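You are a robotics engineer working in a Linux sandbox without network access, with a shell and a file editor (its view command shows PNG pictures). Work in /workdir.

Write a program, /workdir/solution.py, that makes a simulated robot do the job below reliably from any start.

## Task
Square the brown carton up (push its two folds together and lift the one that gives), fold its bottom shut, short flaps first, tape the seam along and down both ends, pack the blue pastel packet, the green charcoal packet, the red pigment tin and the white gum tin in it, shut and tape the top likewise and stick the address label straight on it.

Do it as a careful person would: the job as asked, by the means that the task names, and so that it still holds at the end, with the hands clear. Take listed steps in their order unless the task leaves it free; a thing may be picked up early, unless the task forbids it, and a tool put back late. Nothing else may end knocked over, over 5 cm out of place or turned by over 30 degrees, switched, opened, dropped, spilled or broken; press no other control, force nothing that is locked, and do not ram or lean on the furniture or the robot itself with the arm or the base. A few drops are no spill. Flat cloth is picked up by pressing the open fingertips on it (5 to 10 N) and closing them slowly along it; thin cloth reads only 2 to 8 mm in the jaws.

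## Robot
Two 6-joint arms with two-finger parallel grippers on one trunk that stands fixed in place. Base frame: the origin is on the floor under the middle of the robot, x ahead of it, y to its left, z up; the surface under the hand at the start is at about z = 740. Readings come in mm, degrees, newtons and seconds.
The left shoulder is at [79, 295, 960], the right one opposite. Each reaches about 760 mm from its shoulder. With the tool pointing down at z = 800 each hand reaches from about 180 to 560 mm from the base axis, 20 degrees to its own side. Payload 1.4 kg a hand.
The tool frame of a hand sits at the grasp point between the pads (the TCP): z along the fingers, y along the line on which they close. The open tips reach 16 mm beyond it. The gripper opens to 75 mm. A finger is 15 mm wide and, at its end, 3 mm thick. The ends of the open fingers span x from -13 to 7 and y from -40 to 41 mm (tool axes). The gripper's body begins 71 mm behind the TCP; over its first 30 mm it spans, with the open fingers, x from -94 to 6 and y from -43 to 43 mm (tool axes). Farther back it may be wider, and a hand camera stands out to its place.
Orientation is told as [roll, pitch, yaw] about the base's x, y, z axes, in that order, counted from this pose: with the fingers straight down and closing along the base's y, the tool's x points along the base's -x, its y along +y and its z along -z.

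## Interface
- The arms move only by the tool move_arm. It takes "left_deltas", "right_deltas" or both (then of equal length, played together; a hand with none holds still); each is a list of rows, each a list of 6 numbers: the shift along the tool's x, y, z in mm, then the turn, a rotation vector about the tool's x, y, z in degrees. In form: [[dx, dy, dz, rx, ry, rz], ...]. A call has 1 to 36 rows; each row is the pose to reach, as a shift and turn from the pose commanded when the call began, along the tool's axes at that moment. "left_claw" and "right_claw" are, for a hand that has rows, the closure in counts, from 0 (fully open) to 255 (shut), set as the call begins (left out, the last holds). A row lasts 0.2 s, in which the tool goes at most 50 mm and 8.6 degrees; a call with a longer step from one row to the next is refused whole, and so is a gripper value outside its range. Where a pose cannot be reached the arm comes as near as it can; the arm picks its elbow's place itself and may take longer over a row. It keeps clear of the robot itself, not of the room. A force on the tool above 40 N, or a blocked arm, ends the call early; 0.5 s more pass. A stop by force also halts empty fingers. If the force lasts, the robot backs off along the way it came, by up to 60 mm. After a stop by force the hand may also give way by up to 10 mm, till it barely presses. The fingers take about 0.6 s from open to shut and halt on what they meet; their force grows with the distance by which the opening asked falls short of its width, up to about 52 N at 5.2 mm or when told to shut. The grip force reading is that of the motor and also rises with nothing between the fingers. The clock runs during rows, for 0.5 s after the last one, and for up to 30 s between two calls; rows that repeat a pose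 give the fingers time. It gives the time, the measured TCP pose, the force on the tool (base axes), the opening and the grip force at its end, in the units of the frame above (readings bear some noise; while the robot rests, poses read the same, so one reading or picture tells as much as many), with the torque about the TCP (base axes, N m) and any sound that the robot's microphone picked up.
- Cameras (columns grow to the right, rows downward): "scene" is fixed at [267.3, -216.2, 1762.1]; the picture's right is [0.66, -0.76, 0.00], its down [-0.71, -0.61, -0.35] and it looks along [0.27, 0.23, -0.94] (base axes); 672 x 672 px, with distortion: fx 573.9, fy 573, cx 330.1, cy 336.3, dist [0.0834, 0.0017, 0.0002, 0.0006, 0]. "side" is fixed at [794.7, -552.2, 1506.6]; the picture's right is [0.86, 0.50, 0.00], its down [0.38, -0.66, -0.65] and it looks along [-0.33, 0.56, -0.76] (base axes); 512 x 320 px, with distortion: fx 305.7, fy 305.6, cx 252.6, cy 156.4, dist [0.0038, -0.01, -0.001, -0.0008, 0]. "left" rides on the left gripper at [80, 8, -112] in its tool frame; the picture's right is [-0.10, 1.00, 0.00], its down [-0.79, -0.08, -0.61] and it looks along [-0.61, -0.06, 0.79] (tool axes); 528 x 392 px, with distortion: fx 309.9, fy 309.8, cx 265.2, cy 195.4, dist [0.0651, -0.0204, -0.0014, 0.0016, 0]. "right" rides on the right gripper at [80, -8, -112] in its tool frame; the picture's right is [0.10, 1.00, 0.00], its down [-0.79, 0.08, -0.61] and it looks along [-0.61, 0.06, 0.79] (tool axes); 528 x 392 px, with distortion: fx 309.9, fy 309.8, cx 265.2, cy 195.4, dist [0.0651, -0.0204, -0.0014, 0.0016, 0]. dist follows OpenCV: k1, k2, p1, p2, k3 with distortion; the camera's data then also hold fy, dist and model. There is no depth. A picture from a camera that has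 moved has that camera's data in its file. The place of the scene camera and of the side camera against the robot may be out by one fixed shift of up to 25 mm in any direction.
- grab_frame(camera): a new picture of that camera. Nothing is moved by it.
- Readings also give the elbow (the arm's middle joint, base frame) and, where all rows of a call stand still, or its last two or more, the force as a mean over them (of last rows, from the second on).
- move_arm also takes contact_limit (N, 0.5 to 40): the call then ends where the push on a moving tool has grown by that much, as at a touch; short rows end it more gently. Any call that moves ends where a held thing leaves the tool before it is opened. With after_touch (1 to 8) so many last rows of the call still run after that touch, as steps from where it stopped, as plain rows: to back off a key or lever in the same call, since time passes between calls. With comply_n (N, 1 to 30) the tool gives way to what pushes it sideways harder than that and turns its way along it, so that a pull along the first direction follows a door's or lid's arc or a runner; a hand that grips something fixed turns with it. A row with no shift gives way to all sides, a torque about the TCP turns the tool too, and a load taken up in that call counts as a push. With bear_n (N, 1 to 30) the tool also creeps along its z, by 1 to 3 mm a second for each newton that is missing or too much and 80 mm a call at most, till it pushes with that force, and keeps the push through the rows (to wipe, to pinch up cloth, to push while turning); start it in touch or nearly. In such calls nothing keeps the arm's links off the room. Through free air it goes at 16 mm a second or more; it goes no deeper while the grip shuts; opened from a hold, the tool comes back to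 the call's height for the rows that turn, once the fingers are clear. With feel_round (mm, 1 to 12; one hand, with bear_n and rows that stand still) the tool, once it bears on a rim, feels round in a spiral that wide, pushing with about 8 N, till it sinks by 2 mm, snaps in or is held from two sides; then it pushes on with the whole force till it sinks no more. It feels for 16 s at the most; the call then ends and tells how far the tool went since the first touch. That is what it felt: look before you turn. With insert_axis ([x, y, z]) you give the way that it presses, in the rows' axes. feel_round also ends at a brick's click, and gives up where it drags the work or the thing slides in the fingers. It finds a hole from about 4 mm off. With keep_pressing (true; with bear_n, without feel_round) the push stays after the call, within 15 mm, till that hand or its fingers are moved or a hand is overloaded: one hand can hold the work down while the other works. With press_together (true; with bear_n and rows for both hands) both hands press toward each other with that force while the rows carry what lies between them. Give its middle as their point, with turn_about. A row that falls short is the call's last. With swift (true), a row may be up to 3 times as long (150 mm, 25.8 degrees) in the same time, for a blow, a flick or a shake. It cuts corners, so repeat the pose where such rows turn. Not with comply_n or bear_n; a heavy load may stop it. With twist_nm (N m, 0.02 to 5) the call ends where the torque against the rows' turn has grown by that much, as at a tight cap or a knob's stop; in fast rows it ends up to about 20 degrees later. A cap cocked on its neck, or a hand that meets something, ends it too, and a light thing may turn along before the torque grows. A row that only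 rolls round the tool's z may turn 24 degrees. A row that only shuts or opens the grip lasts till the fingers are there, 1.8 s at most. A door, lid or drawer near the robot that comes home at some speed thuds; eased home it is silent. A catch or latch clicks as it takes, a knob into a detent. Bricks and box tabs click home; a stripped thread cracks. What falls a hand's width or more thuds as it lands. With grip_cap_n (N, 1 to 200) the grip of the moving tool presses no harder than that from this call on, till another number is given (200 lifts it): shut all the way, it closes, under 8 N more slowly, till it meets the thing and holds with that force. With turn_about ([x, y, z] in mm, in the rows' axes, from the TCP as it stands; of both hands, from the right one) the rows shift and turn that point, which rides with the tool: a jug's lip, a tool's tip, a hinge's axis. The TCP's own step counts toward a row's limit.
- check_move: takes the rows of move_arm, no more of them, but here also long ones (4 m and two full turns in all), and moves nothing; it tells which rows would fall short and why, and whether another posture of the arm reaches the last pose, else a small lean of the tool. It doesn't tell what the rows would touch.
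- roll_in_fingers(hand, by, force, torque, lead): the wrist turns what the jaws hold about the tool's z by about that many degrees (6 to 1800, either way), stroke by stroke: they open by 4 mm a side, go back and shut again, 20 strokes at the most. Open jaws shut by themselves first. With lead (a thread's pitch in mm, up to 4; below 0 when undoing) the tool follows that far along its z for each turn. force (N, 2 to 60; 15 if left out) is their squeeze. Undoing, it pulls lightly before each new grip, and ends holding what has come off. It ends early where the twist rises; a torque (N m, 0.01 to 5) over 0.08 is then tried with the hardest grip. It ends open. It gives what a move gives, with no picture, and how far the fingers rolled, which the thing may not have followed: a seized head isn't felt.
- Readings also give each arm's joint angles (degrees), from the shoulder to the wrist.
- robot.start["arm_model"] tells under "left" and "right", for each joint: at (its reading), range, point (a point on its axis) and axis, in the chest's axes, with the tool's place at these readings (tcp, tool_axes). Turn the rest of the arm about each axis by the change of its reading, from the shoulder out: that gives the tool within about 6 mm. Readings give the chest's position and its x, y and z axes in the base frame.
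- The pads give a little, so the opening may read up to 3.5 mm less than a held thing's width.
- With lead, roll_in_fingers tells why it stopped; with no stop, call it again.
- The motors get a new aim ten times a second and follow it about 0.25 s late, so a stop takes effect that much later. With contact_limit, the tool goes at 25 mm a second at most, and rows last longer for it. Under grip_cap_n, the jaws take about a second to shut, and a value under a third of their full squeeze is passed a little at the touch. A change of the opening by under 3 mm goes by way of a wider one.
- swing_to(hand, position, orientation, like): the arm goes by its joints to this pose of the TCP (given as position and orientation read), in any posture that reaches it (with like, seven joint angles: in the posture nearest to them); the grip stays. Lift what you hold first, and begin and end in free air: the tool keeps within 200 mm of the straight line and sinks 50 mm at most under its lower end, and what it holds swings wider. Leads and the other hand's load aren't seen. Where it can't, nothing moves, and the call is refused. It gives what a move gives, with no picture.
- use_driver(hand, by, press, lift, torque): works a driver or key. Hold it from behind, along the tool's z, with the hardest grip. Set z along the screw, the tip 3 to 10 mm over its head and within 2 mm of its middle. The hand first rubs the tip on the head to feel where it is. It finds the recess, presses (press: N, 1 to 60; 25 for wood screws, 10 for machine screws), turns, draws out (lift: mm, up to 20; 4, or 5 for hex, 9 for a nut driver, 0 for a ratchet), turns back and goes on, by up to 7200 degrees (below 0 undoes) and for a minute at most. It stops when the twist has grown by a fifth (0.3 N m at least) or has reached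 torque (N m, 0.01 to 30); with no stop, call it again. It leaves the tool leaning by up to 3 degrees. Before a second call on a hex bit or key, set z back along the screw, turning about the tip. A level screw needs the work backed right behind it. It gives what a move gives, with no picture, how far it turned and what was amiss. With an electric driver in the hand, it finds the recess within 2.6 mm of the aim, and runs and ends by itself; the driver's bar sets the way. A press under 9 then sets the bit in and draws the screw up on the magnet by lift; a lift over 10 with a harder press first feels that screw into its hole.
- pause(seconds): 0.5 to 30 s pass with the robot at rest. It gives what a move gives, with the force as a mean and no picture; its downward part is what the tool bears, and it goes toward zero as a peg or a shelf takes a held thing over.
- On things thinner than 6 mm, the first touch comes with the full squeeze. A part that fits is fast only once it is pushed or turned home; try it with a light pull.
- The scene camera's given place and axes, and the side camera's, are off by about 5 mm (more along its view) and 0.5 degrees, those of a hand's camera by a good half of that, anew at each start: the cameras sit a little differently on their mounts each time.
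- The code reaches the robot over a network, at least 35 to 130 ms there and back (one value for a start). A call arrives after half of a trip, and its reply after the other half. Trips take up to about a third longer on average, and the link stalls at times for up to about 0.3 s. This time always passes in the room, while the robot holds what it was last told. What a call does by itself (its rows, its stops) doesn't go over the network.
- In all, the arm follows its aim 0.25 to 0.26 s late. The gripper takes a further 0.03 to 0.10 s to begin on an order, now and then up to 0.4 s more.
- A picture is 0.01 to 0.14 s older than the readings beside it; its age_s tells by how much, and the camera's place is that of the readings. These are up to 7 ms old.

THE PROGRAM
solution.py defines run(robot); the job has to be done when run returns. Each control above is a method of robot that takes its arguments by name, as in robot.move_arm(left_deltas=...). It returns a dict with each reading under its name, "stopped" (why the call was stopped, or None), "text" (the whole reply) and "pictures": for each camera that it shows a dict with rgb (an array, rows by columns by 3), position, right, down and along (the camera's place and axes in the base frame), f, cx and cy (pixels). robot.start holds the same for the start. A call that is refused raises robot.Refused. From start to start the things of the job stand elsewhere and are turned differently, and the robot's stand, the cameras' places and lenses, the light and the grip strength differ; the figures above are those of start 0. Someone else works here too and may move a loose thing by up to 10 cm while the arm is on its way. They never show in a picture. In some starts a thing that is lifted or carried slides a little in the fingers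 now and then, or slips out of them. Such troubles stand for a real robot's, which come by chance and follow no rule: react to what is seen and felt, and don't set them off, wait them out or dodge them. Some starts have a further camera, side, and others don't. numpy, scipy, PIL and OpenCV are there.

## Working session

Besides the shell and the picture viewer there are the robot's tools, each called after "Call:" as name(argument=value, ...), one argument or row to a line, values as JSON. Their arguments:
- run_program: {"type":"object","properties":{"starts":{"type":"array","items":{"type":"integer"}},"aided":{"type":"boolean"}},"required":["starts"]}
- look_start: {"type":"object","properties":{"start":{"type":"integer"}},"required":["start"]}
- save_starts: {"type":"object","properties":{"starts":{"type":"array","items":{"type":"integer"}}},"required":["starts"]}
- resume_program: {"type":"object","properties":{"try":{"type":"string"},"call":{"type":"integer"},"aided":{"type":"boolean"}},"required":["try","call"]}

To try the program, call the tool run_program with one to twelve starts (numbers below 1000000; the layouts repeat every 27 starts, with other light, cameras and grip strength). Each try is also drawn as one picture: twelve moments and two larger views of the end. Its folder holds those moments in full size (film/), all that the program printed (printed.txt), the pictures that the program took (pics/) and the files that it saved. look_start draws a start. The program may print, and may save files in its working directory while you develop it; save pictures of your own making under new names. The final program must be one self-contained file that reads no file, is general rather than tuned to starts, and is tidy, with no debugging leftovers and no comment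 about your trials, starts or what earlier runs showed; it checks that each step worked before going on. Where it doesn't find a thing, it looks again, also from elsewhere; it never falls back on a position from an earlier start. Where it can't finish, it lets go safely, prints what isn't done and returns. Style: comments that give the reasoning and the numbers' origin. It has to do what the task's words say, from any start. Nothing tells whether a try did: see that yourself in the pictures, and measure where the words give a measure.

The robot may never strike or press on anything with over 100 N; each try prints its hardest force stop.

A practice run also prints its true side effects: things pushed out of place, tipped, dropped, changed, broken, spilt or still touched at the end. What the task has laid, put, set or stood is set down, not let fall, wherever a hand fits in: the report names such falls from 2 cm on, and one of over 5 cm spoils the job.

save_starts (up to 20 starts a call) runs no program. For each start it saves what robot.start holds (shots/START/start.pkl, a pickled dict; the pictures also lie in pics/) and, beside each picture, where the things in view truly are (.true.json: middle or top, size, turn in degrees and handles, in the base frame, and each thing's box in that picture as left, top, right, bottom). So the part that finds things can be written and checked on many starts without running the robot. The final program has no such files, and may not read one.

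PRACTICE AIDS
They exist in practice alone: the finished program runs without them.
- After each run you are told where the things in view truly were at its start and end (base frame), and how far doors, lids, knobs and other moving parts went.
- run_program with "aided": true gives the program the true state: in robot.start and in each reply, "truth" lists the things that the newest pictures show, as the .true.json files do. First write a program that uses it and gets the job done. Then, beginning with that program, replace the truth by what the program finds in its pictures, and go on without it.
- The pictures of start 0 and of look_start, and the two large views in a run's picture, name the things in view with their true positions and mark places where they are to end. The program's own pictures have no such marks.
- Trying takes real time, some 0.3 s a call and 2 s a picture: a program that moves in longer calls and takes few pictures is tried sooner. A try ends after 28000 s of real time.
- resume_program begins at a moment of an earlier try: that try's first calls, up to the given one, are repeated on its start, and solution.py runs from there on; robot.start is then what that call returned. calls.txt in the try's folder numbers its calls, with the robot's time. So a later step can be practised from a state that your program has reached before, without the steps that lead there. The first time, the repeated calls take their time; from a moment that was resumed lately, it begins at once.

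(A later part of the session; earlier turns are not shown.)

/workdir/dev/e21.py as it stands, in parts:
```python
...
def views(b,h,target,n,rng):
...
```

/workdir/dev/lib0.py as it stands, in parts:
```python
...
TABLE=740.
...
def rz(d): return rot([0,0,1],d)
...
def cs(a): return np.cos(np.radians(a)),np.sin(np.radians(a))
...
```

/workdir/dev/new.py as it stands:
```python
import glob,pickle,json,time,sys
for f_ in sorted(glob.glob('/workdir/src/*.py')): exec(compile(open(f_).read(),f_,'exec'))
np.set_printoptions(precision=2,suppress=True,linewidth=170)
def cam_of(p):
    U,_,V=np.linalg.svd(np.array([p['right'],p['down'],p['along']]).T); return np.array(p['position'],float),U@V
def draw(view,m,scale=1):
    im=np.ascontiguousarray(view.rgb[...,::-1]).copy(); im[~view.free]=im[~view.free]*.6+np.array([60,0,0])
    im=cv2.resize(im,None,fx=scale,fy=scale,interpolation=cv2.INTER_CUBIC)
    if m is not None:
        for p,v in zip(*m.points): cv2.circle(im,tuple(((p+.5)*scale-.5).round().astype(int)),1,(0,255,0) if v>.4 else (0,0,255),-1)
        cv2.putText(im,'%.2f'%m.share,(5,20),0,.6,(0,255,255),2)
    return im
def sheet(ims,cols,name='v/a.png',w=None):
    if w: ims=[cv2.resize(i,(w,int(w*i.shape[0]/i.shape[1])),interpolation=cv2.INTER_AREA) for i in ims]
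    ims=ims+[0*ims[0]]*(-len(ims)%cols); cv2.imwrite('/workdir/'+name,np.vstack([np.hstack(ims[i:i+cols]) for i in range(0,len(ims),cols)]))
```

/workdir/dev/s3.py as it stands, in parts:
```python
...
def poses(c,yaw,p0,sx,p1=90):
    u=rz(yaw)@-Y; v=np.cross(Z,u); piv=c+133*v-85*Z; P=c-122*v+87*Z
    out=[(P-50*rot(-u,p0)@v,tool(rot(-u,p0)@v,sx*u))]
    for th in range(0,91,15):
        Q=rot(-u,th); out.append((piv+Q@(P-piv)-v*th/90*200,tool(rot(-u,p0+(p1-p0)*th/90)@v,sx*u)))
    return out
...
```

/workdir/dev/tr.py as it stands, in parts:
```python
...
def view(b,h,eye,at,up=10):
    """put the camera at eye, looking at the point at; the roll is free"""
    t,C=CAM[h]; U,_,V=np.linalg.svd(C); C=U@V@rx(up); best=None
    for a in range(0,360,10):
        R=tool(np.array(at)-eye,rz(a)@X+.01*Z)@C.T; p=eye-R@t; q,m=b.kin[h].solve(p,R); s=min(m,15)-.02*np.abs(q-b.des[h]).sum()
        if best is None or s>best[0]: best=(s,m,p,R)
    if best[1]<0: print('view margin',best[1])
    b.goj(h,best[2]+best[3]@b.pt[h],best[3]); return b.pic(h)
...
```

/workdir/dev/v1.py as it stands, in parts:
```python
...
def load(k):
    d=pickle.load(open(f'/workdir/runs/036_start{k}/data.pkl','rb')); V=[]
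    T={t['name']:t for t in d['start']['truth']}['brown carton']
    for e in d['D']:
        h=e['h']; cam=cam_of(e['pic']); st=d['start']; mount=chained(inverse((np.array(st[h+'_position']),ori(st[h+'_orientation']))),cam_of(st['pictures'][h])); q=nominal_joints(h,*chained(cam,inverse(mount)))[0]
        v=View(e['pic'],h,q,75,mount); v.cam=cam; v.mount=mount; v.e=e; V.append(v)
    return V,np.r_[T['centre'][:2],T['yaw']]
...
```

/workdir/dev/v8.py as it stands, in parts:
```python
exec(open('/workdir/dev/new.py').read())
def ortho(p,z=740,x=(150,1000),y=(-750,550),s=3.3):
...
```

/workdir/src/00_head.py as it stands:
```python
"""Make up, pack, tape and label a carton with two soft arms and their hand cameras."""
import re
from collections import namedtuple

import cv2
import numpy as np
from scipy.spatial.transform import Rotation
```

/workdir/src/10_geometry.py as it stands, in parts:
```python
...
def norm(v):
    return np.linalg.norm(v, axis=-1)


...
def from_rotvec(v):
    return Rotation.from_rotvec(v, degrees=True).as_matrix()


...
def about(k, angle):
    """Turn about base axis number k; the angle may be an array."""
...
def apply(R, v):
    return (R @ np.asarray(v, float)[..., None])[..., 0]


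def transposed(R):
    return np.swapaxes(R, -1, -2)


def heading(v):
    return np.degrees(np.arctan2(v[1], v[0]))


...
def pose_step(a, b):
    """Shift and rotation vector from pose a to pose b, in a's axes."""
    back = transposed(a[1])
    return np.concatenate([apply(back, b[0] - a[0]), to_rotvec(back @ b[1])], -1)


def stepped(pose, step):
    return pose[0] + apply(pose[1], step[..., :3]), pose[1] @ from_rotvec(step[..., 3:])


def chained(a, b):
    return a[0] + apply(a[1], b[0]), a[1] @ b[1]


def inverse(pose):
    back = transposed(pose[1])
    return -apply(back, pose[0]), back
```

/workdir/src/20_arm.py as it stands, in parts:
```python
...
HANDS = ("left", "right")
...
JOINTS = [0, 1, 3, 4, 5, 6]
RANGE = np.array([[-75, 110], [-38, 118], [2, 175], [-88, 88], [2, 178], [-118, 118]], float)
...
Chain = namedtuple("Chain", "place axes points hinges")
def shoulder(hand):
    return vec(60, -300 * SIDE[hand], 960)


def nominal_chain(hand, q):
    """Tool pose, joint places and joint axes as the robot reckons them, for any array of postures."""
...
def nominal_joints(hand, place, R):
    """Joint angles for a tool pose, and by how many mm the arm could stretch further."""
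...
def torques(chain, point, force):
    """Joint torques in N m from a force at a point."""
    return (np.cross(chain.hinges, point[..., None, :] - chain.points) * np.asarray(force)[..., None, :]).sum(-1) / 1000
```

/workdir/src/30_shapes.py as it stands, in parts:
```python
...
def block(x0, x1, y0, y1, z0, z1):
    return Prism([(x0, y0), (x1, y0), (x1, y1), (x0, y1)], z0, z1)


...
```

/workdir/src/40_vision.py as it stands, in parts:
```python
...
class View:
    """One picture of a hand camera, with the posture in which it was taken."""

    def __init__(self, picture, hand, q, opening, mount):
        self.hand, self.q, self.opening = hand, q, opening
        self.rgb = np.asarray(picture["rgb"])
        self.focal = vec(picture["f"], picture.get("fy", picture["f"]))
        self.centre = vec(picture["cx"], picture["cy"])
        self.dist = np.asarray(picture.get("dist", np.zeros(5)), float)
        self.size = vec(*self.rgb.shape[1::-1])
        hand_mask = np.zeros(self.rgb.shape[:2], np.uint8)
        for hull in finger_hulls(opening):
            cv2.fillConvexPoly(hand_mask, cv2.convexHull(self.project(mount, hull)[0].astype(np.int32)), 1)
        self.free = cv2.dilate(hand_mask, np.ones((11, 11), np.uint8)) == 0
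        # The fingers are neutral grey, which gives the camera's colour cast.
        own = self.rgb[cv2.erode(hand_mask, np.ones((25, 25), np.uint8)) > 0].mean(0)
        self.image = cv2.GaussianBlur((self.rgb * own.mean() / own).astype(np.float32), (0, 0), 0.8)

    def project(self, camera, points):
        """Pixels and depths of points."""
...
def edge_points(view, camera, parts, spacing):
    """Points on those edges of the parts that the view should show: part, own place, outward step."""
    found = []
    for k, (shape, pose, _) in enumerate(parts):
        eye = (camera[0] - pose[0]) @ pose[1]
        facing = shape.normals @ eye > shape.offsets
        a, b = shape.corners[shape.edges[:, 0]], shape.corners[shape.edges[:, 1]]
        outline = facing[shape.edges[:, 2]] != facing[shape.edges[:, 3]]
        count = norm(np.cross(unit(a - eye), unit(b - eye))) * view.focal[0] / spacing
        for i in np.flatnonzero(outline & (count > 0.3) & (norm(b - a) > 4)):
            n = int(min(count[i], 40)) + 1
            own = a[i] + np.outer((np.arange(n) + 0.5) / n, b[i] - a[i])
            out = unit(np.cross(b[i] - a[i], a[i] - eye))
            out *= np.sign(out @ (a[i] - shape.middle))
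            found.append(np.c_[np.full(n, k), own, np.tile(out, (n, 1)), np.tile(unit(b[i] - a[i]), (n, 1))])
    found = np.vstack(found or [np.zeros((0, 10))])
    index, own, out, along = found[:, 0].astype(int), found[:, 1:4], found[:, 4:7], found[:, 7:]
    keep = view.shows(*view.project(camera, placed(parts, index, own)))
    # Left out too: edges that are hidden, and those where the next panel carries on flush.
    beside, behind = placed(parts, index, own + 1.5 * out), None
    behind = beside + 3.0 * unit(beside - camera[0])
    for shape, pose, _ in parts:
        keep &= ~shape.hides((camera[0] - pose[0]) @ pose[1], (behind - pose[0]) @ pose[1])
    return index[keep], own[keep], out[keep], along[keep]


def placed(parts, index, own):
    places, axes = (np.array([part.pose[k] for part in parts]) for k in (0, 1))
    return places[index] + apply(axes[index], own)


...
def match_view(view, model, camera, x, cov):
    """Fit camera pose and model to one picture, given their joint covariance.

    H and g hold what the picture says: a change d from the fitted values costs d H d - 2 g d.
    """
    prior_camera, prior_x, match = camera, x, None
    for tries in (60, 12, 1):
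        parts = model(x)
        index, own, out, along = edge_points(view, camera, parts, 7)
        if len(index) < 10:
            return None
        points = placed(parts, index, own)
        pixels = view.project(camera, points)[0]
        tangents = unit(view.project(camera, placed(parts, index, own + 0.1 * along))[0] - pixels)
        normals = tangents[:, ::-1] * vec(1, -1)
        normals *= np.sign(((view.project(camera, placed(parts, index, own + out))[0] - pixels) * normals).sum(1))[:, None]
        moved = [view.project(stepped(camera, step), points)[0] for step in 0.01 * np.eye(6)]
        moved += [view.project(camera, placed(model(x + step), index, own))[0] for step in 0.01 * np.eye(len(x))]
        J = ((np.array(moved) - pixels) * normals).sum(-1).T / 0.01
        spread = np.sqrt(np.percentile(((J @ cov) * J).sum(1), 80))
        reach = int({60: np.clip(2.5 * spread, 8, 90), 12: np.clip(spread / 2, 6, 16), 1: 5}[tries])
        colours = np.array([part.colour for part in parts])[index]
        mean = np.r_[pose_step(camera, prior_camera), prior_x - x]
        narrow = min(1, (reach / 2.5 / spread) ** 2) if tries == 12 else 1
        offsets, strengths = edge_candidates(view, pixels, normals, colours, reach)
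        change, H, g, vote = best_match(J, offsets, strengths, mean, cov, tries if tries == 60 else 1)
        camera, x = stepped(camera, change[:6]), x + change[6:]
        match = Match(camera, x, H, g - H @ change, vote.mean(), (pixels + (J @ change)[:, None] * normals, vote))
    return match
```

View /workdir/v/a.png

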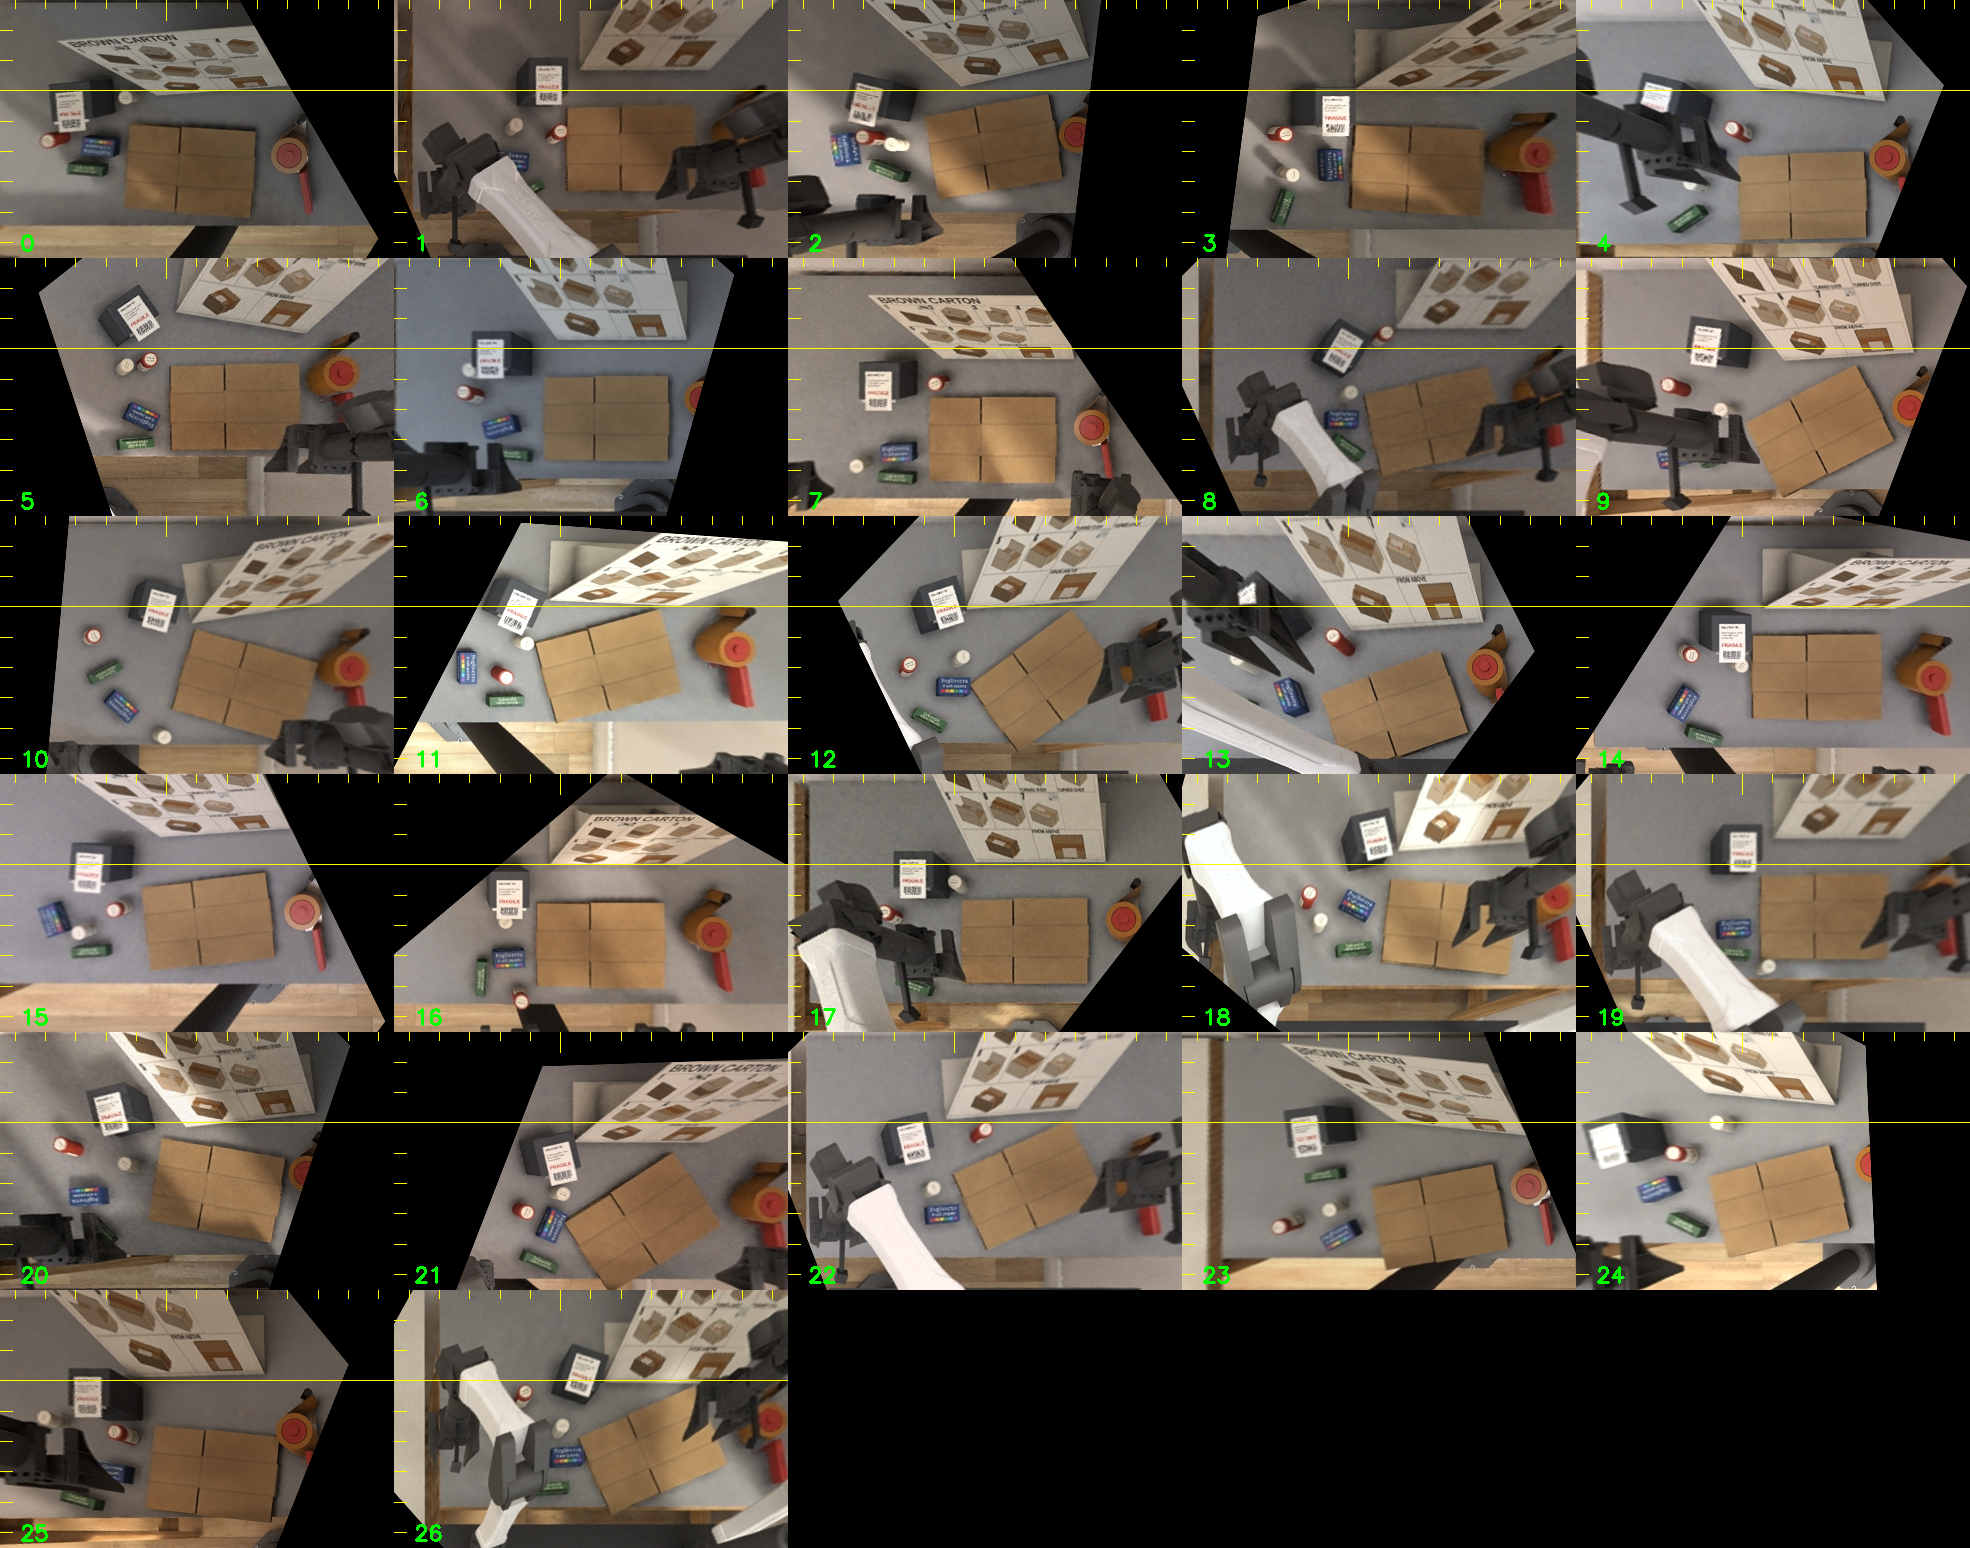

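```bash
cd /workdir
cat >> src/20_arm.py <<'EOF'


def gravity_torques(chain, load):
    """Torques from the arm's own weight (rough link weights in N) and from a load (weight, place in the tool)."""
    P = chain.points
    total = torques(chain, chain.place + chain.axes @ vec(-35, 0, -100), -7 * Z)
    total += torques(chain, chain.place + chain.axes @ load[1], -load[0] * Z)
    for k, weight in ((4, 4.6), (3, 8.5), (2, 12.0)):
        total += torques(chain, (P[..., k - 1, :] + P[..., k, :]) / 2, -weight * Z) * (np.arange(6) < k)
    return total


NO_LOAD = (0.0, ORIGIN)
# Where the hand cameras are said to sit, in the tool's axes.
MOUNT = {"left": (vec(80, 7.8, -111.5), from_rotvec(vec(-28.47, -31.35, 91.73))),
         "right": (vec(80, -7.8, -111.5), from_rotvec(vec(-30.55, -27.72, 81.14)))}
# The true hand lies off the read one.  The errors that explain this, to about 1 mm and 0.2 degrees:
# six joint offsets, shift and tilt of the arm's foot, shift and tilt of the camera, and the
# bending of joints 2 to 5 in degrees per N m.  Their usual values and spreads:
ERRORS = vec(0, 0, 0, 0, 0, 0, 0, 0, -3, 0, -0.8, 0, 0, 0, 0, 0, 0, 0, 0.06, 0.1, 0.2, 0.5)
ERROR_SPREAD = vec(1, 1, 1.2, 2.7, 2.7, 2.7, 11, 4, 4, 0.4, 0.5, 0.2, 2.5, 2.5, 2.5, 0.35, 0.35, 0.35,
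                   0.05, 0.12, 0.3, 0.4)


def hand_balls(opening):
    """Balls (x, y, z, radius in the tool's axes) that cover the gripper and its camera, fingertips first."""
    # For each distance from the tip: the radius, and the places along the finger's breadth.
    rows = ((4, 3, (-3, 4)), (14, 4, (-15, -6, 3)), (28, 5, (-29, -13, 2)), (43, 8, (-42, -21, -1)),
            (59, 11, (-68, -36, -4)))
    fingers = [(x, s * (opening / 2 + r - 1), 16 - t, r) for t, r, xs in rows for x in xs for s in (-1, 1)]
    plate = [(x, y, -81, 20) for x in (-74, -44, -14) for y in (-23, 23)]
    corners = [(x, y, z, 7) for x in (-87, -1) for y in (-36, 36) for z in (-67, -94)]
    motor = [(-44, 0, z, 33) for z in (-125, -165)]
    camera = [(15, 0, -122, 12), (45, 0, -122, 12), (82, 0, -120, 25)]
    return vec(*fingers, *plate, *corners, *motor, *camera)


TIP_BALLS = 10
TIP = vec(0, 0, 16)


class Arm:
    """One arm: its true geometry as far as it is known, and what it holds."""

    def __init__(self, hand):
        self.hand = hand
        self.errors = ERRORS.copy()
        self.opening = 75.0
        self.point = TIP            # the point in the tool's axes that goals refer to
        self.load = NO_LOAD
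        self.held = np.zeros((0, 4))

    def bending(self, q, errors, load):
        torque = gravity_torques(nominal_chain(self.hand, q), load)
        give = np.concatenate([0 * errors[..., :1], errors[..., 18:], 0 * errors[..., :1]], -1)
        # The last joints also have a little play, taken up on the side to which gravity pulls.
        return errors[..., :6] + give * torque + vec(0, 0, 0, 0.05, 0.1, 0.2) * np.tanh(torque / 0.05)

    def chain(self, q, errors=None, load=None):
        """The true arm at the read joint angles q."""
        errors = self.errors if errors is None else errors
        c = nominal_chain(self.hand, q + self.bending(q, errors, load or self.load))
        tilt, foot = from_rotvec(errors[..., 9:12]), shoulder(self.hand)
        shift = foot + errors[..., 6:9] - tilt @ foot
        return Chain(apply(tilt, c.place) + shift, tilt @ c.axes,
                     c.points @ transposed(tilt) + shift[..., None, :], c.hinges @ transposed(tilt))

    def pose(self, q):
        c = self.chain(q)
        return c.place + c.axes @ self.point, c.axes

    def camera(self, q, errors=None, load=None):
        errors = self.errors if errors is None else errors
        return stepped(chained(self.chain(q, errors, load), MOUNT[self.hand]), errors[..., 12:18])

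    def joints(self, place, R):
        """Read joint angles that truly give the pose, and their margin to the arm's limits in degrees."""
        back, foot = from_rotvec(self.errors[9:12]).T, shoulder(self.hand)
        place = (place - R @ self.point - foot - self.errors[6:9]) @ back.T + foot
        q, stretch = nominal_joints(self.hand, place, back @ R + 0 * place[..., None])
        q = q - self.bending(q - self.errors[:6], self.errors, self.load)
        return q, np.minimum(np.minimum(q - RANGE[:, 0], RANGE[:, 1] - q).min(-1), stretch / 2)

    def balls(self, q, opening=None):
        """Centres and radii of balls that cover the hand, what it holds and the arm."""
        c = self.chain(q)
        own = np.vstack([hand_balls(self.opening if opening is None else opening), self.held])
        P = c.points
        links = [P[..., k, :] + t * (P[..., k + 1, :] - P[..., k, :])
                 for k, n in ((1, 5), (2, 6), (3, 1)) for t in np.arange(1, n + 1) / n]
        centres = np.concatenate([c.place[..., None, :] + own[:, :3] @ transposed(c.axes), np.stack(links, -2)], -2)
        return centres, np.r_[own[:, 3], np.full(len(links), 42.0)]
EOF
cat > src/50_motion.py <<'EOF'


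# ---------------------------------------------------------------- moving

class GiveUp(Exception):
    """A step could not be done."""


class Room:
    """What the arms must keep clear of, as boxes."""

    # The robot's own bench, which carries the arms, and the trunk under it.
    BENCH = Part(block(-200, 170, -390, 390, 0, 919), (ORIGIN, np.eye(3)), None)

    def __init__(self, parts):
        parts = [self.BENCH, *parts]
        self.axes = np.hstack([part.pose[1] for part in parts]).astype(np.float32)
        self.middles = np.hstack([part.pose[0] @ part.pose[1] + part.shape.middle for part in parts]).astype(np.float32)
        self.halves = np.hstack([part.shape.half for part in parts]).astype(np.float32)

    def gaps(self, centres, radii):
        """Distance of each ball from the nearest box or the table."""
        over = np.abs(centres.astype(np.float32) @ self.axes - self.middles) - self.halves
        x, y, z = (np.maximum(over[..., k::3], 0) for k in range(3))
        return np.minimum(np.sqrt((x * x + y * y + z * z).min(-1)), centres[..., 2] - TABLE) - radii


def ball_gap(a, b):
    """Least distance between two sets of balls."""
    squares = (a[0] ** 2).sum(-1)[..., :, None] + (b[0] ** 2).sum(-1)[..., None, :] - 2 * a[0] @ transposed(b[0])
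    return (np.sqrt(np.maximum(squares, 0)) - a[1][:, None] - b[1]).min((-1, -2))


def other(hand):
    return HANDS[hand == "left"]


# About how many mm the hand's farthest point goes for a degree of each joint.
SWEEP = vec(8, 8, 7, 4.5, 3.5, 2)
# The joints' stiffness in N m per degree, their friction in degrees (a fixed part and a part per N m),
# and how far they sink for each N m of gravity; all from comparing commands with readings.
STIFFNESS = np.radians(vec(80, 80, 80, 10, 10, 10))
FRICTION, FRICTION_RISE = vec(0.33, 0.16, 0.56, 0.8, 0.85, 0.85), vec(0.13, 0.18, 0.13, 1, 1, 1)
SINKING = vec(0, 0.035, 0.05, 0.1, 0.65, 0.3)
# A row may go 50 mm and 8.6 degrees.
ROW_SHIFT, ROW_TURN, MOST_ROWS = 46, 8.1, 36

Goal = namedtuple("Goal", "place axes force", defaults=(None, ORIGIN))


def between(a, b, n):
    return a + np.outer(np.arange(1, n + 1) / n, b - a)


def find_way(start, end, gap, margin):
    """Postures from start to end, joined by straight lines on which gap(postures) stays over the margin.

    Near an end that is itself closer than that, no more is asked than to draw away.
    """
    ends = np.array([start, end])
    at_ends = gap(ends) - 1.5

    def distance(a, b):
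        return norm((a - b) * SWEEP)

    def free_part(a, b):
        way = between(a, b, int(distance(a, b) / 18) + 1)
        need = np.minimum(margin, (at_ends + 0.12 * distance(way[:, None], ends)).min(1))
        return way[:np.r_[gap(way) < need, True].argmax()], len(way)

    def free(a, b):
        way, n = free_part(a, b)
        return len(way) == n

    if free(start, end):
        return [end]
    rng = np.random.default_rng(0)
    trees = [[start], [end]]
    parents = [[-1], [-1]]

    def grow(k, target):
        i = int(np.argmin(distance(np.array(trees[k]), target)))
        way, n = free_part(trees[k][i], target)
        for q in way[::-4][::-1]:
            trees[k].append(q)
            parents[k].append(i)
            i = len(trees[k]) - 1
        return i, len(way) == n

    def branch(k, i):
        return [] if i < 0 else branch(k, parents[k][i]) + [trees[k][i]]

    for count in range(600):
        k = count % 2
        target = trees[k][rng.integers(len(trees[k]))] + rng.normal(0, 18, 6) - vec(0, 8, 0, 0, 0, 0)
        i = grow(k, target.clip(RANGE[:, 0] + 2, RANGE[:, 1] - 2))[0]
        j, met = grow(1 - k, trees[k][i])
        if met:
            way = (branch(k, i) + branch(1 - k, j)[-2::-1])[::1 - 2 * k]
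            break
    else:
        return None
    for sweep in range(3):
        if sweep:
            way = [start, *np.vstack([between(a, b, 5) for a, b in zip(way, way[1:])])]
        short, i = [way[0]], 0
        while i < len(way) - 1:
            i = next((j for j in range(len(way) - 1, i + 1, -1) if free(way[i], way[j])), i + 1)
            short.append(way[i])
        way = short
    return way[1:]


class Drive:
    """What one arm has been told, and the allowance for its soft, sticking joints."""

    def __init__(self, arm, q):
        self.arm = arm
        self.aim = q                    # the joint readings that are wanted
        self.sent = q                   # the joint angles that are commanded
        self.force = ORIGIN             # the wanted push on the work
        self.sense = np.zeros(6)        # the way in which each joint moved last
        self.trim = np.zeros(6)
        # Learnt for each joint: the error of FRICTION as a share of it, and a fixed offset.
        self.learnt = np.zeros((6, 2))
        self.doubt = np.tile(np.diag([0.2, 0.3]) ** 2, (6, 1, 1))

    def allowances(self, q, force):
        """The lead that holds posture and force, and the further lead that overcomes friction."""
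        c = nominal_chain(self.arm.hand, q)
        bare, loaded = gravity_torques(c, NO_LOAD), gravity_torques(c, self.arm.load)
        push = torques(c, c.place + c.axes @ self.arm.point, force)
        lead = (push + bare - loaded) / STIFFNESS - SINKING * bare + self.learnt[:, 1] + self.trim
        return lead, (FRICTION + FRICTION_RISE * np.abs(loaded - push)) * (1 + self.learnt[:, 0])

    def commands(self, qs, forces):
        lead, friction = self.allowances(qs, forces)
        senses = []
        for step in np.diff(np.vstack([self.aim, qs]), axis=0):
            self.sense = np.where(np.abs(step) > 0.02, np.sign(step), self.sense)
            senses.append(self.sense)
        self.aim, self.force = qs[-1], forces[-1]
        return (qs + lead + friction * senses).clip(RANGE[:, 0] + 0.3, RANGE[:, 1] - 0.3)

    def learn(self, q, moved):
        """One Kalman step for each joint that has come to rest after a clear move through free air."""
        row = np.c_[self.sense * self.allowances(q, ORIGIN)[1], np.ones(6)] * moved[:, None]
        self.doubt = self.doubt + np.diag([0.02, 0.04]) ** 2
        gain = apply(self.doubt, row)
        gain /= ((gain * row).sum(1) + 0.25 ** 2)[:, None]
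        self.learnt += gain * (self.aim - q).clip(-3, 3)[:, None]
        self.doubt = self.doubt - gain[:, :, None] * (row[:, None, :] @ self.doubt)

    def felt(self, q):
        """The push on the work, from how far the joints lag behind their commands."""
        c = nominal_chain(self.arm.hand, q)
        lead, friction = self.allowances(q, ORIGIN)
        J = np.cross(c.hinges, c.place + c.axes @ self.arm.point - c.points) / 1000 / STIFFNESS[:, None]
        return np.linalg.lstsq(J / friction[:, None], (self.sent - q - lead) / friction, rcond=None)[0]


class Body:
    """The two arms, moved by goals for their true tool poses."""

    def __init__(self, robot):
        self.robot, self.reply = robot, robot.start
        self.arms = {hand: Arm(hand) for hand in HANDS}
        self.drives = {hand: Drive(self.arms[hand], self.q(hand)) for hand in HANDS}
        self.heard = []

    def q(self, hand):
        return np.array(self.reply[hand + "_joint angles"], float)[JOINTS]

    def pose(self, hand):
        return self.arms[hand].pose(self.q(hand))

    def aim(self, hand):
        return Goal(*self.arms[hand].pose(self.drives[hand].aim), self.drives[hand].force)

    def felt(self, hand):
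        return self.drives[hand].felt(self.q(hand))

    def opening(self, hand):
        return self.reply[hand + "_opening"]

    def note(self, reply):
        self.reply = reply
        self.heard += re.findall(r"rip|snap|thud", str(reply.get("heard", "")))

    def wait(self, seconds):
        self.note(self.robot.pause(seconds=seconds))

    def send(self, commands, openings=None, **options):
        """Play rows of commanded joint angles.  False if the robot ended the move early."""
        ways = {hand: np.vstack([self.drives[hand].sent, qs]) for hand, qs in commands.items()}
        splits = 1
        for hand, way in ways.items():
            c = nominal_chain(hand, way)
            steps = pose_step((c.place[:-1], c.axes[:-1]), (c.place[1:], c.axes[1:]))
            splits = np.maximum(splits, np.ceil(np.maximum(norm(steps[:, :3]) / ROW_SHIFT, norm(steps[:, 3:]) / ROW_TURN)))
        ways = {hand: np.vstack([between(a, b, int(n)) for a, b, n in zip(way, way[1:], splits)])
                for hand, way in ways.items()}
        for hand, opening in (openings or {}).items():
            self.arms[hand].opening = max(opening, 0)
            options[hand + "_claw"] = int(round(255 * (1 - np.clip(opening, 0, 75) / 75)))
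        for first in range(0, int(splits.sum()), MOST_ROWS):
            for hand, way in ways.items():
                rows, drive = way[first:first + MOST_ROWS], self.drives[hand]
                options[hand + "_deltas"] = pose_step(nominal_chain(hand, drive.sent), nominal_chain(hand, rows)).tolist()
                drive.sent = rows[-1]
            self.note(self.robot.move_arm(**options))
            fell_short = any("out of reach" in key for key in self.reply)
            if self.reply["stopped"] or fell_short:
                # From here on the robot counts from where the hands are.
                for hand in ways:
                    drive = self.drives[hand]
                    drive.aim = drive.sent = self.q(hand)
                    drive.force, drive.trim = ORIGIN, np.zeros(6)
                    drive.doubt = drive.doubt + fell_short * np.diag([0, 1.0])
                return False
        return True

    def play(self, ways, openings=None, **options):
        """Follow, for each hand, rows of (wanted joint readings, wanted push); the shorter way waits at its end."""
        n = max(len(qs) for qs, _ in ways.values())
        padded = {hand: [np.pad(rows, ((0, n - len(rows)), (0, 0)), "edge") for rows in way] for hand, way in ways.items()}
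        return self.send({hand: self.drives[hand].commands(*way) for hand, way in padded.items()}, openings, **options)

    def move(self, goals, openings=None, step=25, rows=1, rest=0, **options):
        """Straight lines through each hand's goals, all hands keeping in step.

        A line takes at least so many rows, none longer than step; rest adds rows that stand still.
        """
        goals = {hand: [way] if isinstance(way, Goal) else list(way) for hand, way in goals.items()}
        last = {hand: self.aim(hand) for hand in goals}
        lines = {hand: [] for hand in goals}
        for stage in zip(*goals.values()):
            stage = {hand: goal._replace(axes=last[hand].axes) if goal.axes is None else goal
                     for hand, goal in zip(goals, stage)}
            steps = {hand: pose_step(last[hand], goal) for hand, goal in stage.items()}
            n = int(np.ceil(max(rows, *(max(norm(s[:3]) / step, norm(s[3:]) / 7) for s in steps.values()))))
            for hand, goal in stage.items():
                lines[hand].append((*stepped(last[hand], between(np.zeros(6), steps[hand], n)),
                                    between(last[hand].force, goal.force, n)))
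            last = stage
        ways = {}
        for hand, line in lines.items():
            places, axes, forces = (np.concatenate(column + (column[-1][-1:],) * rest) for column in zip(*line))
            qs, margins = self.arms[hand].joints(places, axes)
            if margins.min() < -8:
                raise GiveUp(f"the {hand} hand cannot reach {places[margins.argmin()].round()}")
            ways[hand] = qs.clip(RANGE[:, 0], RANGE[:, 1]), forces
        return self.play(ways, openings, **options)

    def grip(self, hand, opening, rows=3, **options):
        return self.send({hand: [self.drives[hand].sent] * rows}, {hand: opening}, **options)

    def settle(self, *hands, within=1.5):
        """Take out what is left between aim and reading, in free air."""
        for _ in range(3):
            commands = {}
            for hand in hands:
                drive = self.drives[hand]
                miss = drive.aim - self.q(hand)
                if norm(self.aim(hand).place - self.pose(hand)[0]) > within or np.abs(miss).max() > 1:
                    far = np.abs(miss) * SWEEP > 0.8
                    drive.trim = drive.trim + far * miss * np.where(np.sign(miss) == drive.sense, 0.9, 0.3)
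                    drive.sense = np.where(far, np.sign(miss), drive.sense)
                    commands[hand] = drive.commands(np.tile(drive.aim, (2, 1)), np.tile(drive.force, (2, 1)))
            if not commands:
                return
            self.send(commands)

    def gap_function(self, hand, room, beside):
        """How near postures of one arm come to the room and to the other arm at the posture beside."""
        others = self.arms[other(hand)].balls(beside)

        def gap(qs):
            balls = self.arms[hand].balls(qs)
            return np.minimum(room.gaps(*balls).min(-1), ball_gap(balls, others) - 8)
        return gap

    def paced(self, hand, way):
        """Rows along a chain of postures, slower at its corners so that they are not cut."""
        rows = []
        for a, b in zip([self.drives[hand].aim, *way], way):
            fine = nominal_chain(hand, np.vstack([a, between(a, b, 8)]))
            steps = pose_step((fine.place[:-1], fine.axes[:-1]), (fine.place[1:], fine.axes[1:]))
            n = int(8 * max(norm(steps[:, :3]).max() / 43, norm(steps[:, 3:]).max() / 7.6)) + 1
            rows.append(a + np.outer(np.r_[np.arange(0.5, n), n] / n, b - a))
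        return np.vstack(rows)

    def travel(self, targets, room, openings=None, margin=20):
        """Take the hands through free air to postures or goals, together where that is safe."""
        targets = {hand: self.arms[hand].joints(*target[:2])[0] if isinstance(target, Goal) else target
                   for hand, target in targets.items()}
        targets = {hand: q.clip(RANGE[:, 0] + 0.5, RANGE[:, 1] - 0.5) for hand, q in targets.items()}
        for hand, opening in (openings or {}).items():
            self.arms[hand].opening = max(opening, self.arms[hand].opening)
        for order in (list(targets), list(targets)[::-1])[:len(targets)]:
            now, ways = {hand: self.drives[hand].aim for hand in HANDS}, {}
            for hand in order:
                gap = self.gap_function(hand, room, now[other(hand)])
                way = gap(targets[hand]) > -4 and find_way(now[hand], targets[hand], gap, margin)
                if not way:
                    break
                ways[hand], now[hand] = self.paced(hand, way), targets[hand]
            else:
                break
        else:
            raise GiveUp("no free way for the " + " and ".join(targets) + " hand")
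        if len(ways) == 2:
            # The second hand sets off as early as it can without meeting the first.
            first, second = order
            for delay in (*range(0, len(ways[first]), 3), len(ways[first])):
                late = np.vstack([np.tile(self.drives[second].aim, (delay, 1)), ways[second]])
                n = max(len(late), len(ways[first]))
                both = [self.arms[hand].balls(np.pad(qs, ((0, n - len(qs)), (0, 0)), "edge"))
                        for hand, qs in ((first, ways[first]), (second, late))]
                gaps = ball_gap(*both)
                if gaps.min() > min(40, gaps[0] - 3, gaps[-1] - 3):
                    break
            ways[second] = late
        for hand in ways:
            self.drives[hand].trim = np.zeros(6)
        if not self.play({hand: (qs, np.zeros((len(qs), 3))) for hand, qs in ways.items()}, openings):
            raise GiveUp("a move through free air was stopped")
        for hand, qs in ways.items():
            self.drives[hand].learn(self.q(hand), np.abs(qs[-1] - qs[max(0, len(qs) - 6)]) > 1.5)
EOF
```

```text
(no output)
```

```bash
cd /workdir && python3 - <<'EOF'
s=open('src/40_vision.py').read()
s=s.replace("        narrow = min(1, (reach / 2.5 / spread) ** 2) if tries == 12 else 1\n","")
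s=s.replace("    beside, behind = placed(parts, index, own + 1.5 * out), None\n","    beside = placed(parts, index, own + 1.5 * out)\n")
s=s.replace('''    def __init__(self, picture, hand, q, opening, mount):
        self.hand, self.q, self.opening = hand, q, opening
''','''    def __init__(self, picture, arm, q, opening, in_the_way=()):
        self.hand, self.q, self.load = arm.hand, q, arm.load
''').replace("self.project(mount, hull)","self.project(MOUNT[arm.hand], hull)")
s=s.replace('''        self.free = cv2.dilate(hand_mask, np.ones((11, 11), np.uint8)) == 0
''','''        hidden = cv2.dilate(hand_mask, np.ones((11, 11), np.uint8))
        for centres, radii in in_the_way:
            for pixel, depth, radius in zip(*self.project(arm.camera(q), centres), radii):
                if depth > radius + 5 and np.abs(pixel - self.centre).max() < 480:
                    cv2.circle(hidden, tuple(pixel.astype(int).tolist()), int(self.focal[0] * (radius + 5) / depth), 1, -1)
        self.free = hidden == 0
''')
s+='''

class Thing:
    """A model at a pose; build(pose, shape) gives its parts, shape being its angles or other variable measures."""

    def __init__(self, build, pose, shape=()):
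        self.build, self.pose, self.shape = build, pose, np.array(shape, float)
        self.share = 0.0        # how much of its outline was found on edges when it was fitted
        self.spread = None      # how uncertain the fit left shift, turn and shape

    @property
    def place(self):
        return self.pose[0]

    @property
    def axes(self):
        return self.pose[1]

    def parts(self):
        return self.build(self.pose, self.shape)

    def changed(self, change):
        return Thing(self.build, (self.place + change[:3], from_rotvec(change[3:6]) @ self.axes), self.shape + change[6:])


# What the arm's error model leaves unexplained at the camera.
JITTER = vec(1, 1, 1, 0.2, 0.2, 0.2)


class Eyes:
    """Fits things to pictures, and with them the errors of both arms."""

    def __init__(self, arms):
        self.arms = arms
        self.cov = np.diag(np.tile(ERROR_SPREAD, 2) ** 2)

    def camera(self, view):
        return self.arms[view.hand].camera(view.q, load=view.load)

    def fit(self, thing, views, spread, learn=False, least=0.4):
        """The thing as the views show it.  spread: how far its shift, turn and shape may be off (0: known)."""
        spread = np.asarray(spread, float)
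        free = np.eye(len(spread))[spread > 0]
        n, m = len(ERRORS), len(free)
        prior = np.r_[self.arms["left"].errors, self.arms["right"].errors, np.zeros(m)]
        information = block_diag(np.linalg.inv(self.cov), np.diag(spread[spread > 0] ** -2))
        jitter = np.diag(np.r_[JITTER, np.zeros(m)] ** 2)

        def model(x):
            return thing.changed(x @ free).parts()

        def expected(view, z):
            own = n * HANDS.index(view.hand)
            trials = z[own:own + n] + 0.01 * np.eye(n + 1, n, -1)
            places, axes = self.arms[view.hand].camera(view.q, trials, view.load)
            T = np.zeros((6 + m, len(z)))
            T[:6, own:own + n] = pose_step((places[0], axes[0]), (places[1:], axes[1:])).T / 0.01
            T[6:, 2 * n:] = np.eye(m)
            return (places[0], axes[0]), T

        def solve(matches, z):
            H, g = information.copy(), information @ (prior - z)
            for k, match in matches.items():
                camera, T = expected(views[k], z)
                miss = np.r_[pose_step(match.camera, camera), z[2 * n:] - match.x]
                soften = np.linalg.inv(np.eye(6 + m) + match.H @ jitter)
                H += T.T @ soften @ match.H @ T
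                g += T.T @ soften @ (match.g - match.H @ miss)
            cov = np.linalg.inv(H)
            return z + cov @ g, cov

        # Each view is matched with the help of those before it, then again with the help of all the others.
        # Any of the first few may lead, in case the leading one locks on to something else.
        best = None
        for lead in range(min(3, len(views))):
            matches, z, tried = {}, prior, {}
            for k in [*np.roll(range(len(views)), -lead)] * min(2, len(views)):
                matches.pop(k, None)
                z, cov = solve(matches, z)
                camera, T = expected(views[k], z)
                match = tried[k] = match_view(views[k], model, camera, z[2 * n:], T @ cov @ T.T + jitter)
                if match and match.share > least:
                    matches[k] = match
                    z = solve(matches, z)[0]
            votes = [match.points[1] for match in tried.values() if match]
            share = np.concatenate(votes).mean() if matches else 0.0
            if best is None or share > best[0]:
                best = share, solve(matches, z), tried
            if len(matches) == len(votes) and share > least + 0.2:
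                break
        share, (z, cov), tried = best
        found = thing.changed(z[2 * n:] @ free)
        found.share, found.spread, found.matches = share, np.sqrt(np.diag(cov)[2 * n:]) @ free, tried
        if learn and share > least + 0.15:
            self.arms["left"].errors, self.arms["right"].errors, self.cov = z[:n], z[n:2 * n], cov[:2 * n, :2 * n]
        return found
'''
open('src/40_vision.py','w').write(s)
s=open('src/00_head.py').read().replace("from scipy.spatial","from scipy.linalg import block_diag\nfrom scipy.spatial"); open('src/00_head.py','w').write(s)
EOF
cat > src/35_things.py <<'EOF'


# The carton's own axes: x along the long walls, y from the front wall to the back wall, z from the
# bottom to the top.  The sizes are inner ones, as the walls hinge at their inner faces.
LENGTH, WIDTH, HEIGHT, BOARD, FLAP = 240.0, 170.0, 101.0, 3.5, 86.0
FLAT_CORNER = 2.0


def carton_side(length, hinge, slit):
    half = length / 2
    return (block(-half, half, -BOARD / 2, BOARD / 2, -hinge, hinge), hinge,
            block(slit - half, half - slit, -BOARD / 2, BOARD / 2, 0, FLAP))


# Front, right, back, left.  The short flaps hinge one board lower, so that the long ones lie on them.
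SIDES = [carton_side(LENGTH, HEIGHT / 2, 4), carton_side(WIDTH, HEIGHT / 2 - BOARD, 3)] * 2
CORNER, BOTTOM, TOP = 0, slice(1, 5), slice(5, 9)


def carton_parts(pose, shape):
    """shape: the angle between the front and left walls, then the folds of the bottom and the top flaps."""
    corner = shape[CORNER]
    end = WIDTH / 2 * vec(*cs(corner), 0)
    walls = ((-end, 0), (LENGTH / 2 * X, corner), (end, 180), (-LENGTH / 2 * X, 180 + corner))
    parts = []
    for (middle, angle), (wall, hinge, flap), bottom, top in zip(walls, SIDES, shape[BOTTOM], shape[TOP]):
        R = rz(angle)
        frame = chained(pose, (middle - BOARD / 2 * R[:, 1], R))
        parts += [Part(wall, frame, "brown"),
                  Part(flap, chained(frame, (-hinge * Z, about(0, bottom + 180))), "brown"),
                  Part(flap, chained(frame, (hinge * Z, about(0, -top))), "brown")]
    return parts


def lying_carton_parts(pose, shape):
    """The carton on its front wall.  The pose is that wall's middle on the table, x toward the right fold."""
    upright = chained(pose, (BOARD * Z, about(0, 90)))
    return carton_parts(chained(upright, (WIDTH / 2 * vec(*cs(shape[CORNER]), 0), np.eye(3))), shape)
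EOF
rm src/35_carton.py
cat >> dev/new.py <<'EOF'
def ori(o): return Rotation.from_euler('xyz',o,degrees=True).as_matrix()@DOWN
def load36(k,arms):
    d=pickle.load(open(f'/workdir/runs/036_start{k}/data.pkl','rb'))
    V=[View(e['pic'],arms[e['h']],np.array(e['r'][e['h']+'_joint angles'])[JOINTS],75) for e in d['D']]
    return V,{t['name']:t for e in [d['start']]+[e['g'] for e in d['D']] for t in e['truth']}
EOF
cat > dev/v9.py <<'EOF'
exec(open('/workdir/dev/new.py').read())
rng=np.random.default_rng(1)
for k in (6,13,9):
    res=[]
    for n in (14,7,7,5,5,3):
        arms={h:Arm(h) for h in HANDS}; eyes=Eyes(arms); V,T=load36(k,arms); c=T['brown carton']
        th=Thing(lying_carton_parts,(vec(*c['centre'][:2],TABLE)+vec(15,-10,0),rz(c['yaw']+4)),[2]+[0]*8)
        idx=np.c_[rng.permutation(14)[:n],14+rng.permutation(14)[:n]].ravel()
        t=time.time(); f=eyes.fit(th,[V[i] for i in idx],[15,15,0,0,0,4]+[0]*9,learn=True)
        # tip error at working poses, relative to the carton, against the full fit
        P=np.array([[x,y,z] for x in(330,450) for y in(-150,0,100) for z in(760,930)]); out=[]
        for h in HANDS:
            if n==14:
                R=Rotation.random(4000,random_state=0).as_matrix(); R=R[R[:,2,2]<-.5]; q,m=arms[h].joints(P[np.arange(len(R))%len(P)],R); q=q[m>0]; res.append((q,chained(inverse(f.pose),arms[h].pose(q))))
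            q,ref=res[HANDS.index(h)]; e=pose_step(ref,chained(inverse(f.pose),arms[h].pose(q))); out+=[np.sqrt((norm(e[:,:3])**2).mean()),np.sqrt((norm(e[:,3:])**2).mean())]
        print(k,n,'%.1fs share %.2f'%(time.time()-t,f.share),f.place[:2]-c['centre'][:2],round(heading(f.axes[:,0])-c['yaw'],2),np.array(out),min(m.share for m in f.matches.values()).round(2))
        if n==14: print(arms['left'].errors,'\n',arms['right'].errors); pickle.dump((arms['left'].errors,arms['right'].errors,eyes.cov),open(f'dev/cal{k}.pkl','wb'))
EOF
python3 dev/v9.py
```

```text
6 14 2.5s share 0.83 [14.35  3.68] 0.15 [0. 0. 0. 0.] 0.75
[-0.04  0.68 -0.61 -3.52  0.95 -3.36 -4.22 -1.79 -2.76 -0.29 -1.1   0.    1.19  1.1  -6.16 -0.33  0.17  0.14  0.03  0.1   0.01  0.61] 
 [-0.76 -0.6   0.56 -2.69 -2.66 -1.18  6.98  0.47 -4.3   0.15 -1.39 -0.03  0.67 -0.48 -0.14 -0.02  0.06 -0.01  0.09  0.15  0.24  0.61]
6 7 1.0s share 0.83 [14.26  3.71] 0.24 [0.87 0.14 1.17 0.15] 0.77
6 7 1.0s share 0.83 [14.58  4.15] 0.17 [0.8  0.14 0.46 0.1 ] 0.78
6 5 0.7s share 0.84 [15.18  4.07] 0.15 [1.08 0.17 0.87 0.18] 0.78
6 5 0.6s share 0.82 [14.66  3.3 ] 0.22 [2.87 0.25 1.2  0.18] 0.78
6 3 0.4s share 0.82 [14.24  2.99] 0.21 [2.6  0.35 2.74 0.17] 0.78
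13 14 2.5s share 0.81 [ 1.18 -0.81] -0.26 [0. 0. 0. 0.] 0.69
[ 0.11 -0.03  0.08 -0.89 -1.14 -3.58  2.87 -2.39 -1.47 -0.09 -0.41 -0.    2.11 -0.15 -1.61 -0.36  0.09  0.03  0.05  0.08  0.19  0.41] 
 [ 0.06 -0.15  0.16  1.81  2.   -0.73  7.35  1.73 -5.15  0.45 -0.8   0.   -0.04  2.5  -4.46 -0.08 -0.12 -0.1   0.07 -0.    0.47  0.58]
13 7 1.0s share 0.82 [ 0.6  -1.45] -0.22 [0.98 0.18 2.85 0.27] 0.7
13 7 0.9s share 0.83 [ 1.63 -1.31] -0.14 [1.88 0.31 2.72 0.13] 0.74
13 5 0.6s share 0.79 [ 0.62 -0.02] -0.11 [1.48 0.17 2.65 0.19] 0.7
13 5 0.6s share 0.81 [0.14 0.16] -0.23 [1.73 0.2  2.94 0.31] 0.77
13 3 0.3s share 0.80 [ 1.59 -0.98] -0.19 [3.13 0.21 2.29 0.49] 0.69
9 14 2.4s share 0.79 [1.45 3.72] 0.07 [0. 0. 0. 0.] 0.71
[-0.03  0.58  0.38  1.85  1.22 -1.62  9.83 -0.56  0.38  0.02 -0.51  0.   -0.67 -0.26 -0.94 -0.24  0.1   0.15  0.02  0.03  0.49  0.1 ] 
 [ 0.36  0.11  0.13 -0.91  0.11  0.52  1.32 -0.79 -3.87  0.39 -1.04  0.02  2.    1.91  2.29 -0.37 -0.01 -0.11  0.09  0.1   0.29  0.53]
9 7 0.9s share 0.79 [1.07 4.06] 0.11 [0.91 0.18 1.98 0.29] 0.71
9 7 0.9s share 0.78 [-0.04  5.05] 0.1 [1.84 0.14 1.2  0.18] 0.75
9 5 0.6s share 0.80 [0.14 4.18] 0.06 [1.49 0.21 1.65 0.22] 0.71
9 5 0.6s share 0.80 [-0.11  3.72] 0.07 [1.69 0.2  0.8  0.21] 0.71
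9 3 0.3s share 0.80 [-0.48  4.13] 0.15 [2.41 0.35 1.08 0.26] 0.76
```

```bash
cd /workdir && cat > dev/v10.py <<'EOF'
exec(open('/workdir/dev/new.py').read())
ims=[]
for k in (6,13,9):
    arms={h:Arm(h) for h in HANDS}; V,T=load36(k,arms); eL,eR,_=pickle.load(open(f'dev/cal{k}.pkl','rb'))
    for h,e in zip(HANDS,(eL,eR)):
        W=[v for v in V if v.hand==h]; im=np.mean([v.rgb for v in W],0).astype('u1')[...,::-1]; cam=stepped(MOUNT[h],e[12:18]); row=[]
        for s in(-1,1):
            c=W[0].project(MOUNT[h],vec(0,s*38,10))[0].astype(int); S=7
            crop=cv2.resize(np.ascontiguousarray(im[c[1]-16:c[1]+34,c[0]-22:c[0]+22]),None,fx=S,fy=S,interpolation=cv2.INTER_CUBIC); crop=np.clip(crop*1.6,0,255).astype('u1')
            for C,col in((cam,(0,255,0)),(MOUNT[h],(0,0,255))):
                for p in([-5,s*37.5,16],[5,s*37.5,16],[7,s*37.5,0],[-21,s*37.5,0]):
                    px=(W[0].project(C,vec(*p))[0]-c+[22,16]+.5)*S; cv2.circle(crop,tuple(px.astype(int)),3,col,-1)
            ims.append(crop)
sheet(ims,4)
EOF
python3 dev/v10.py
```

```text
(no output)
```

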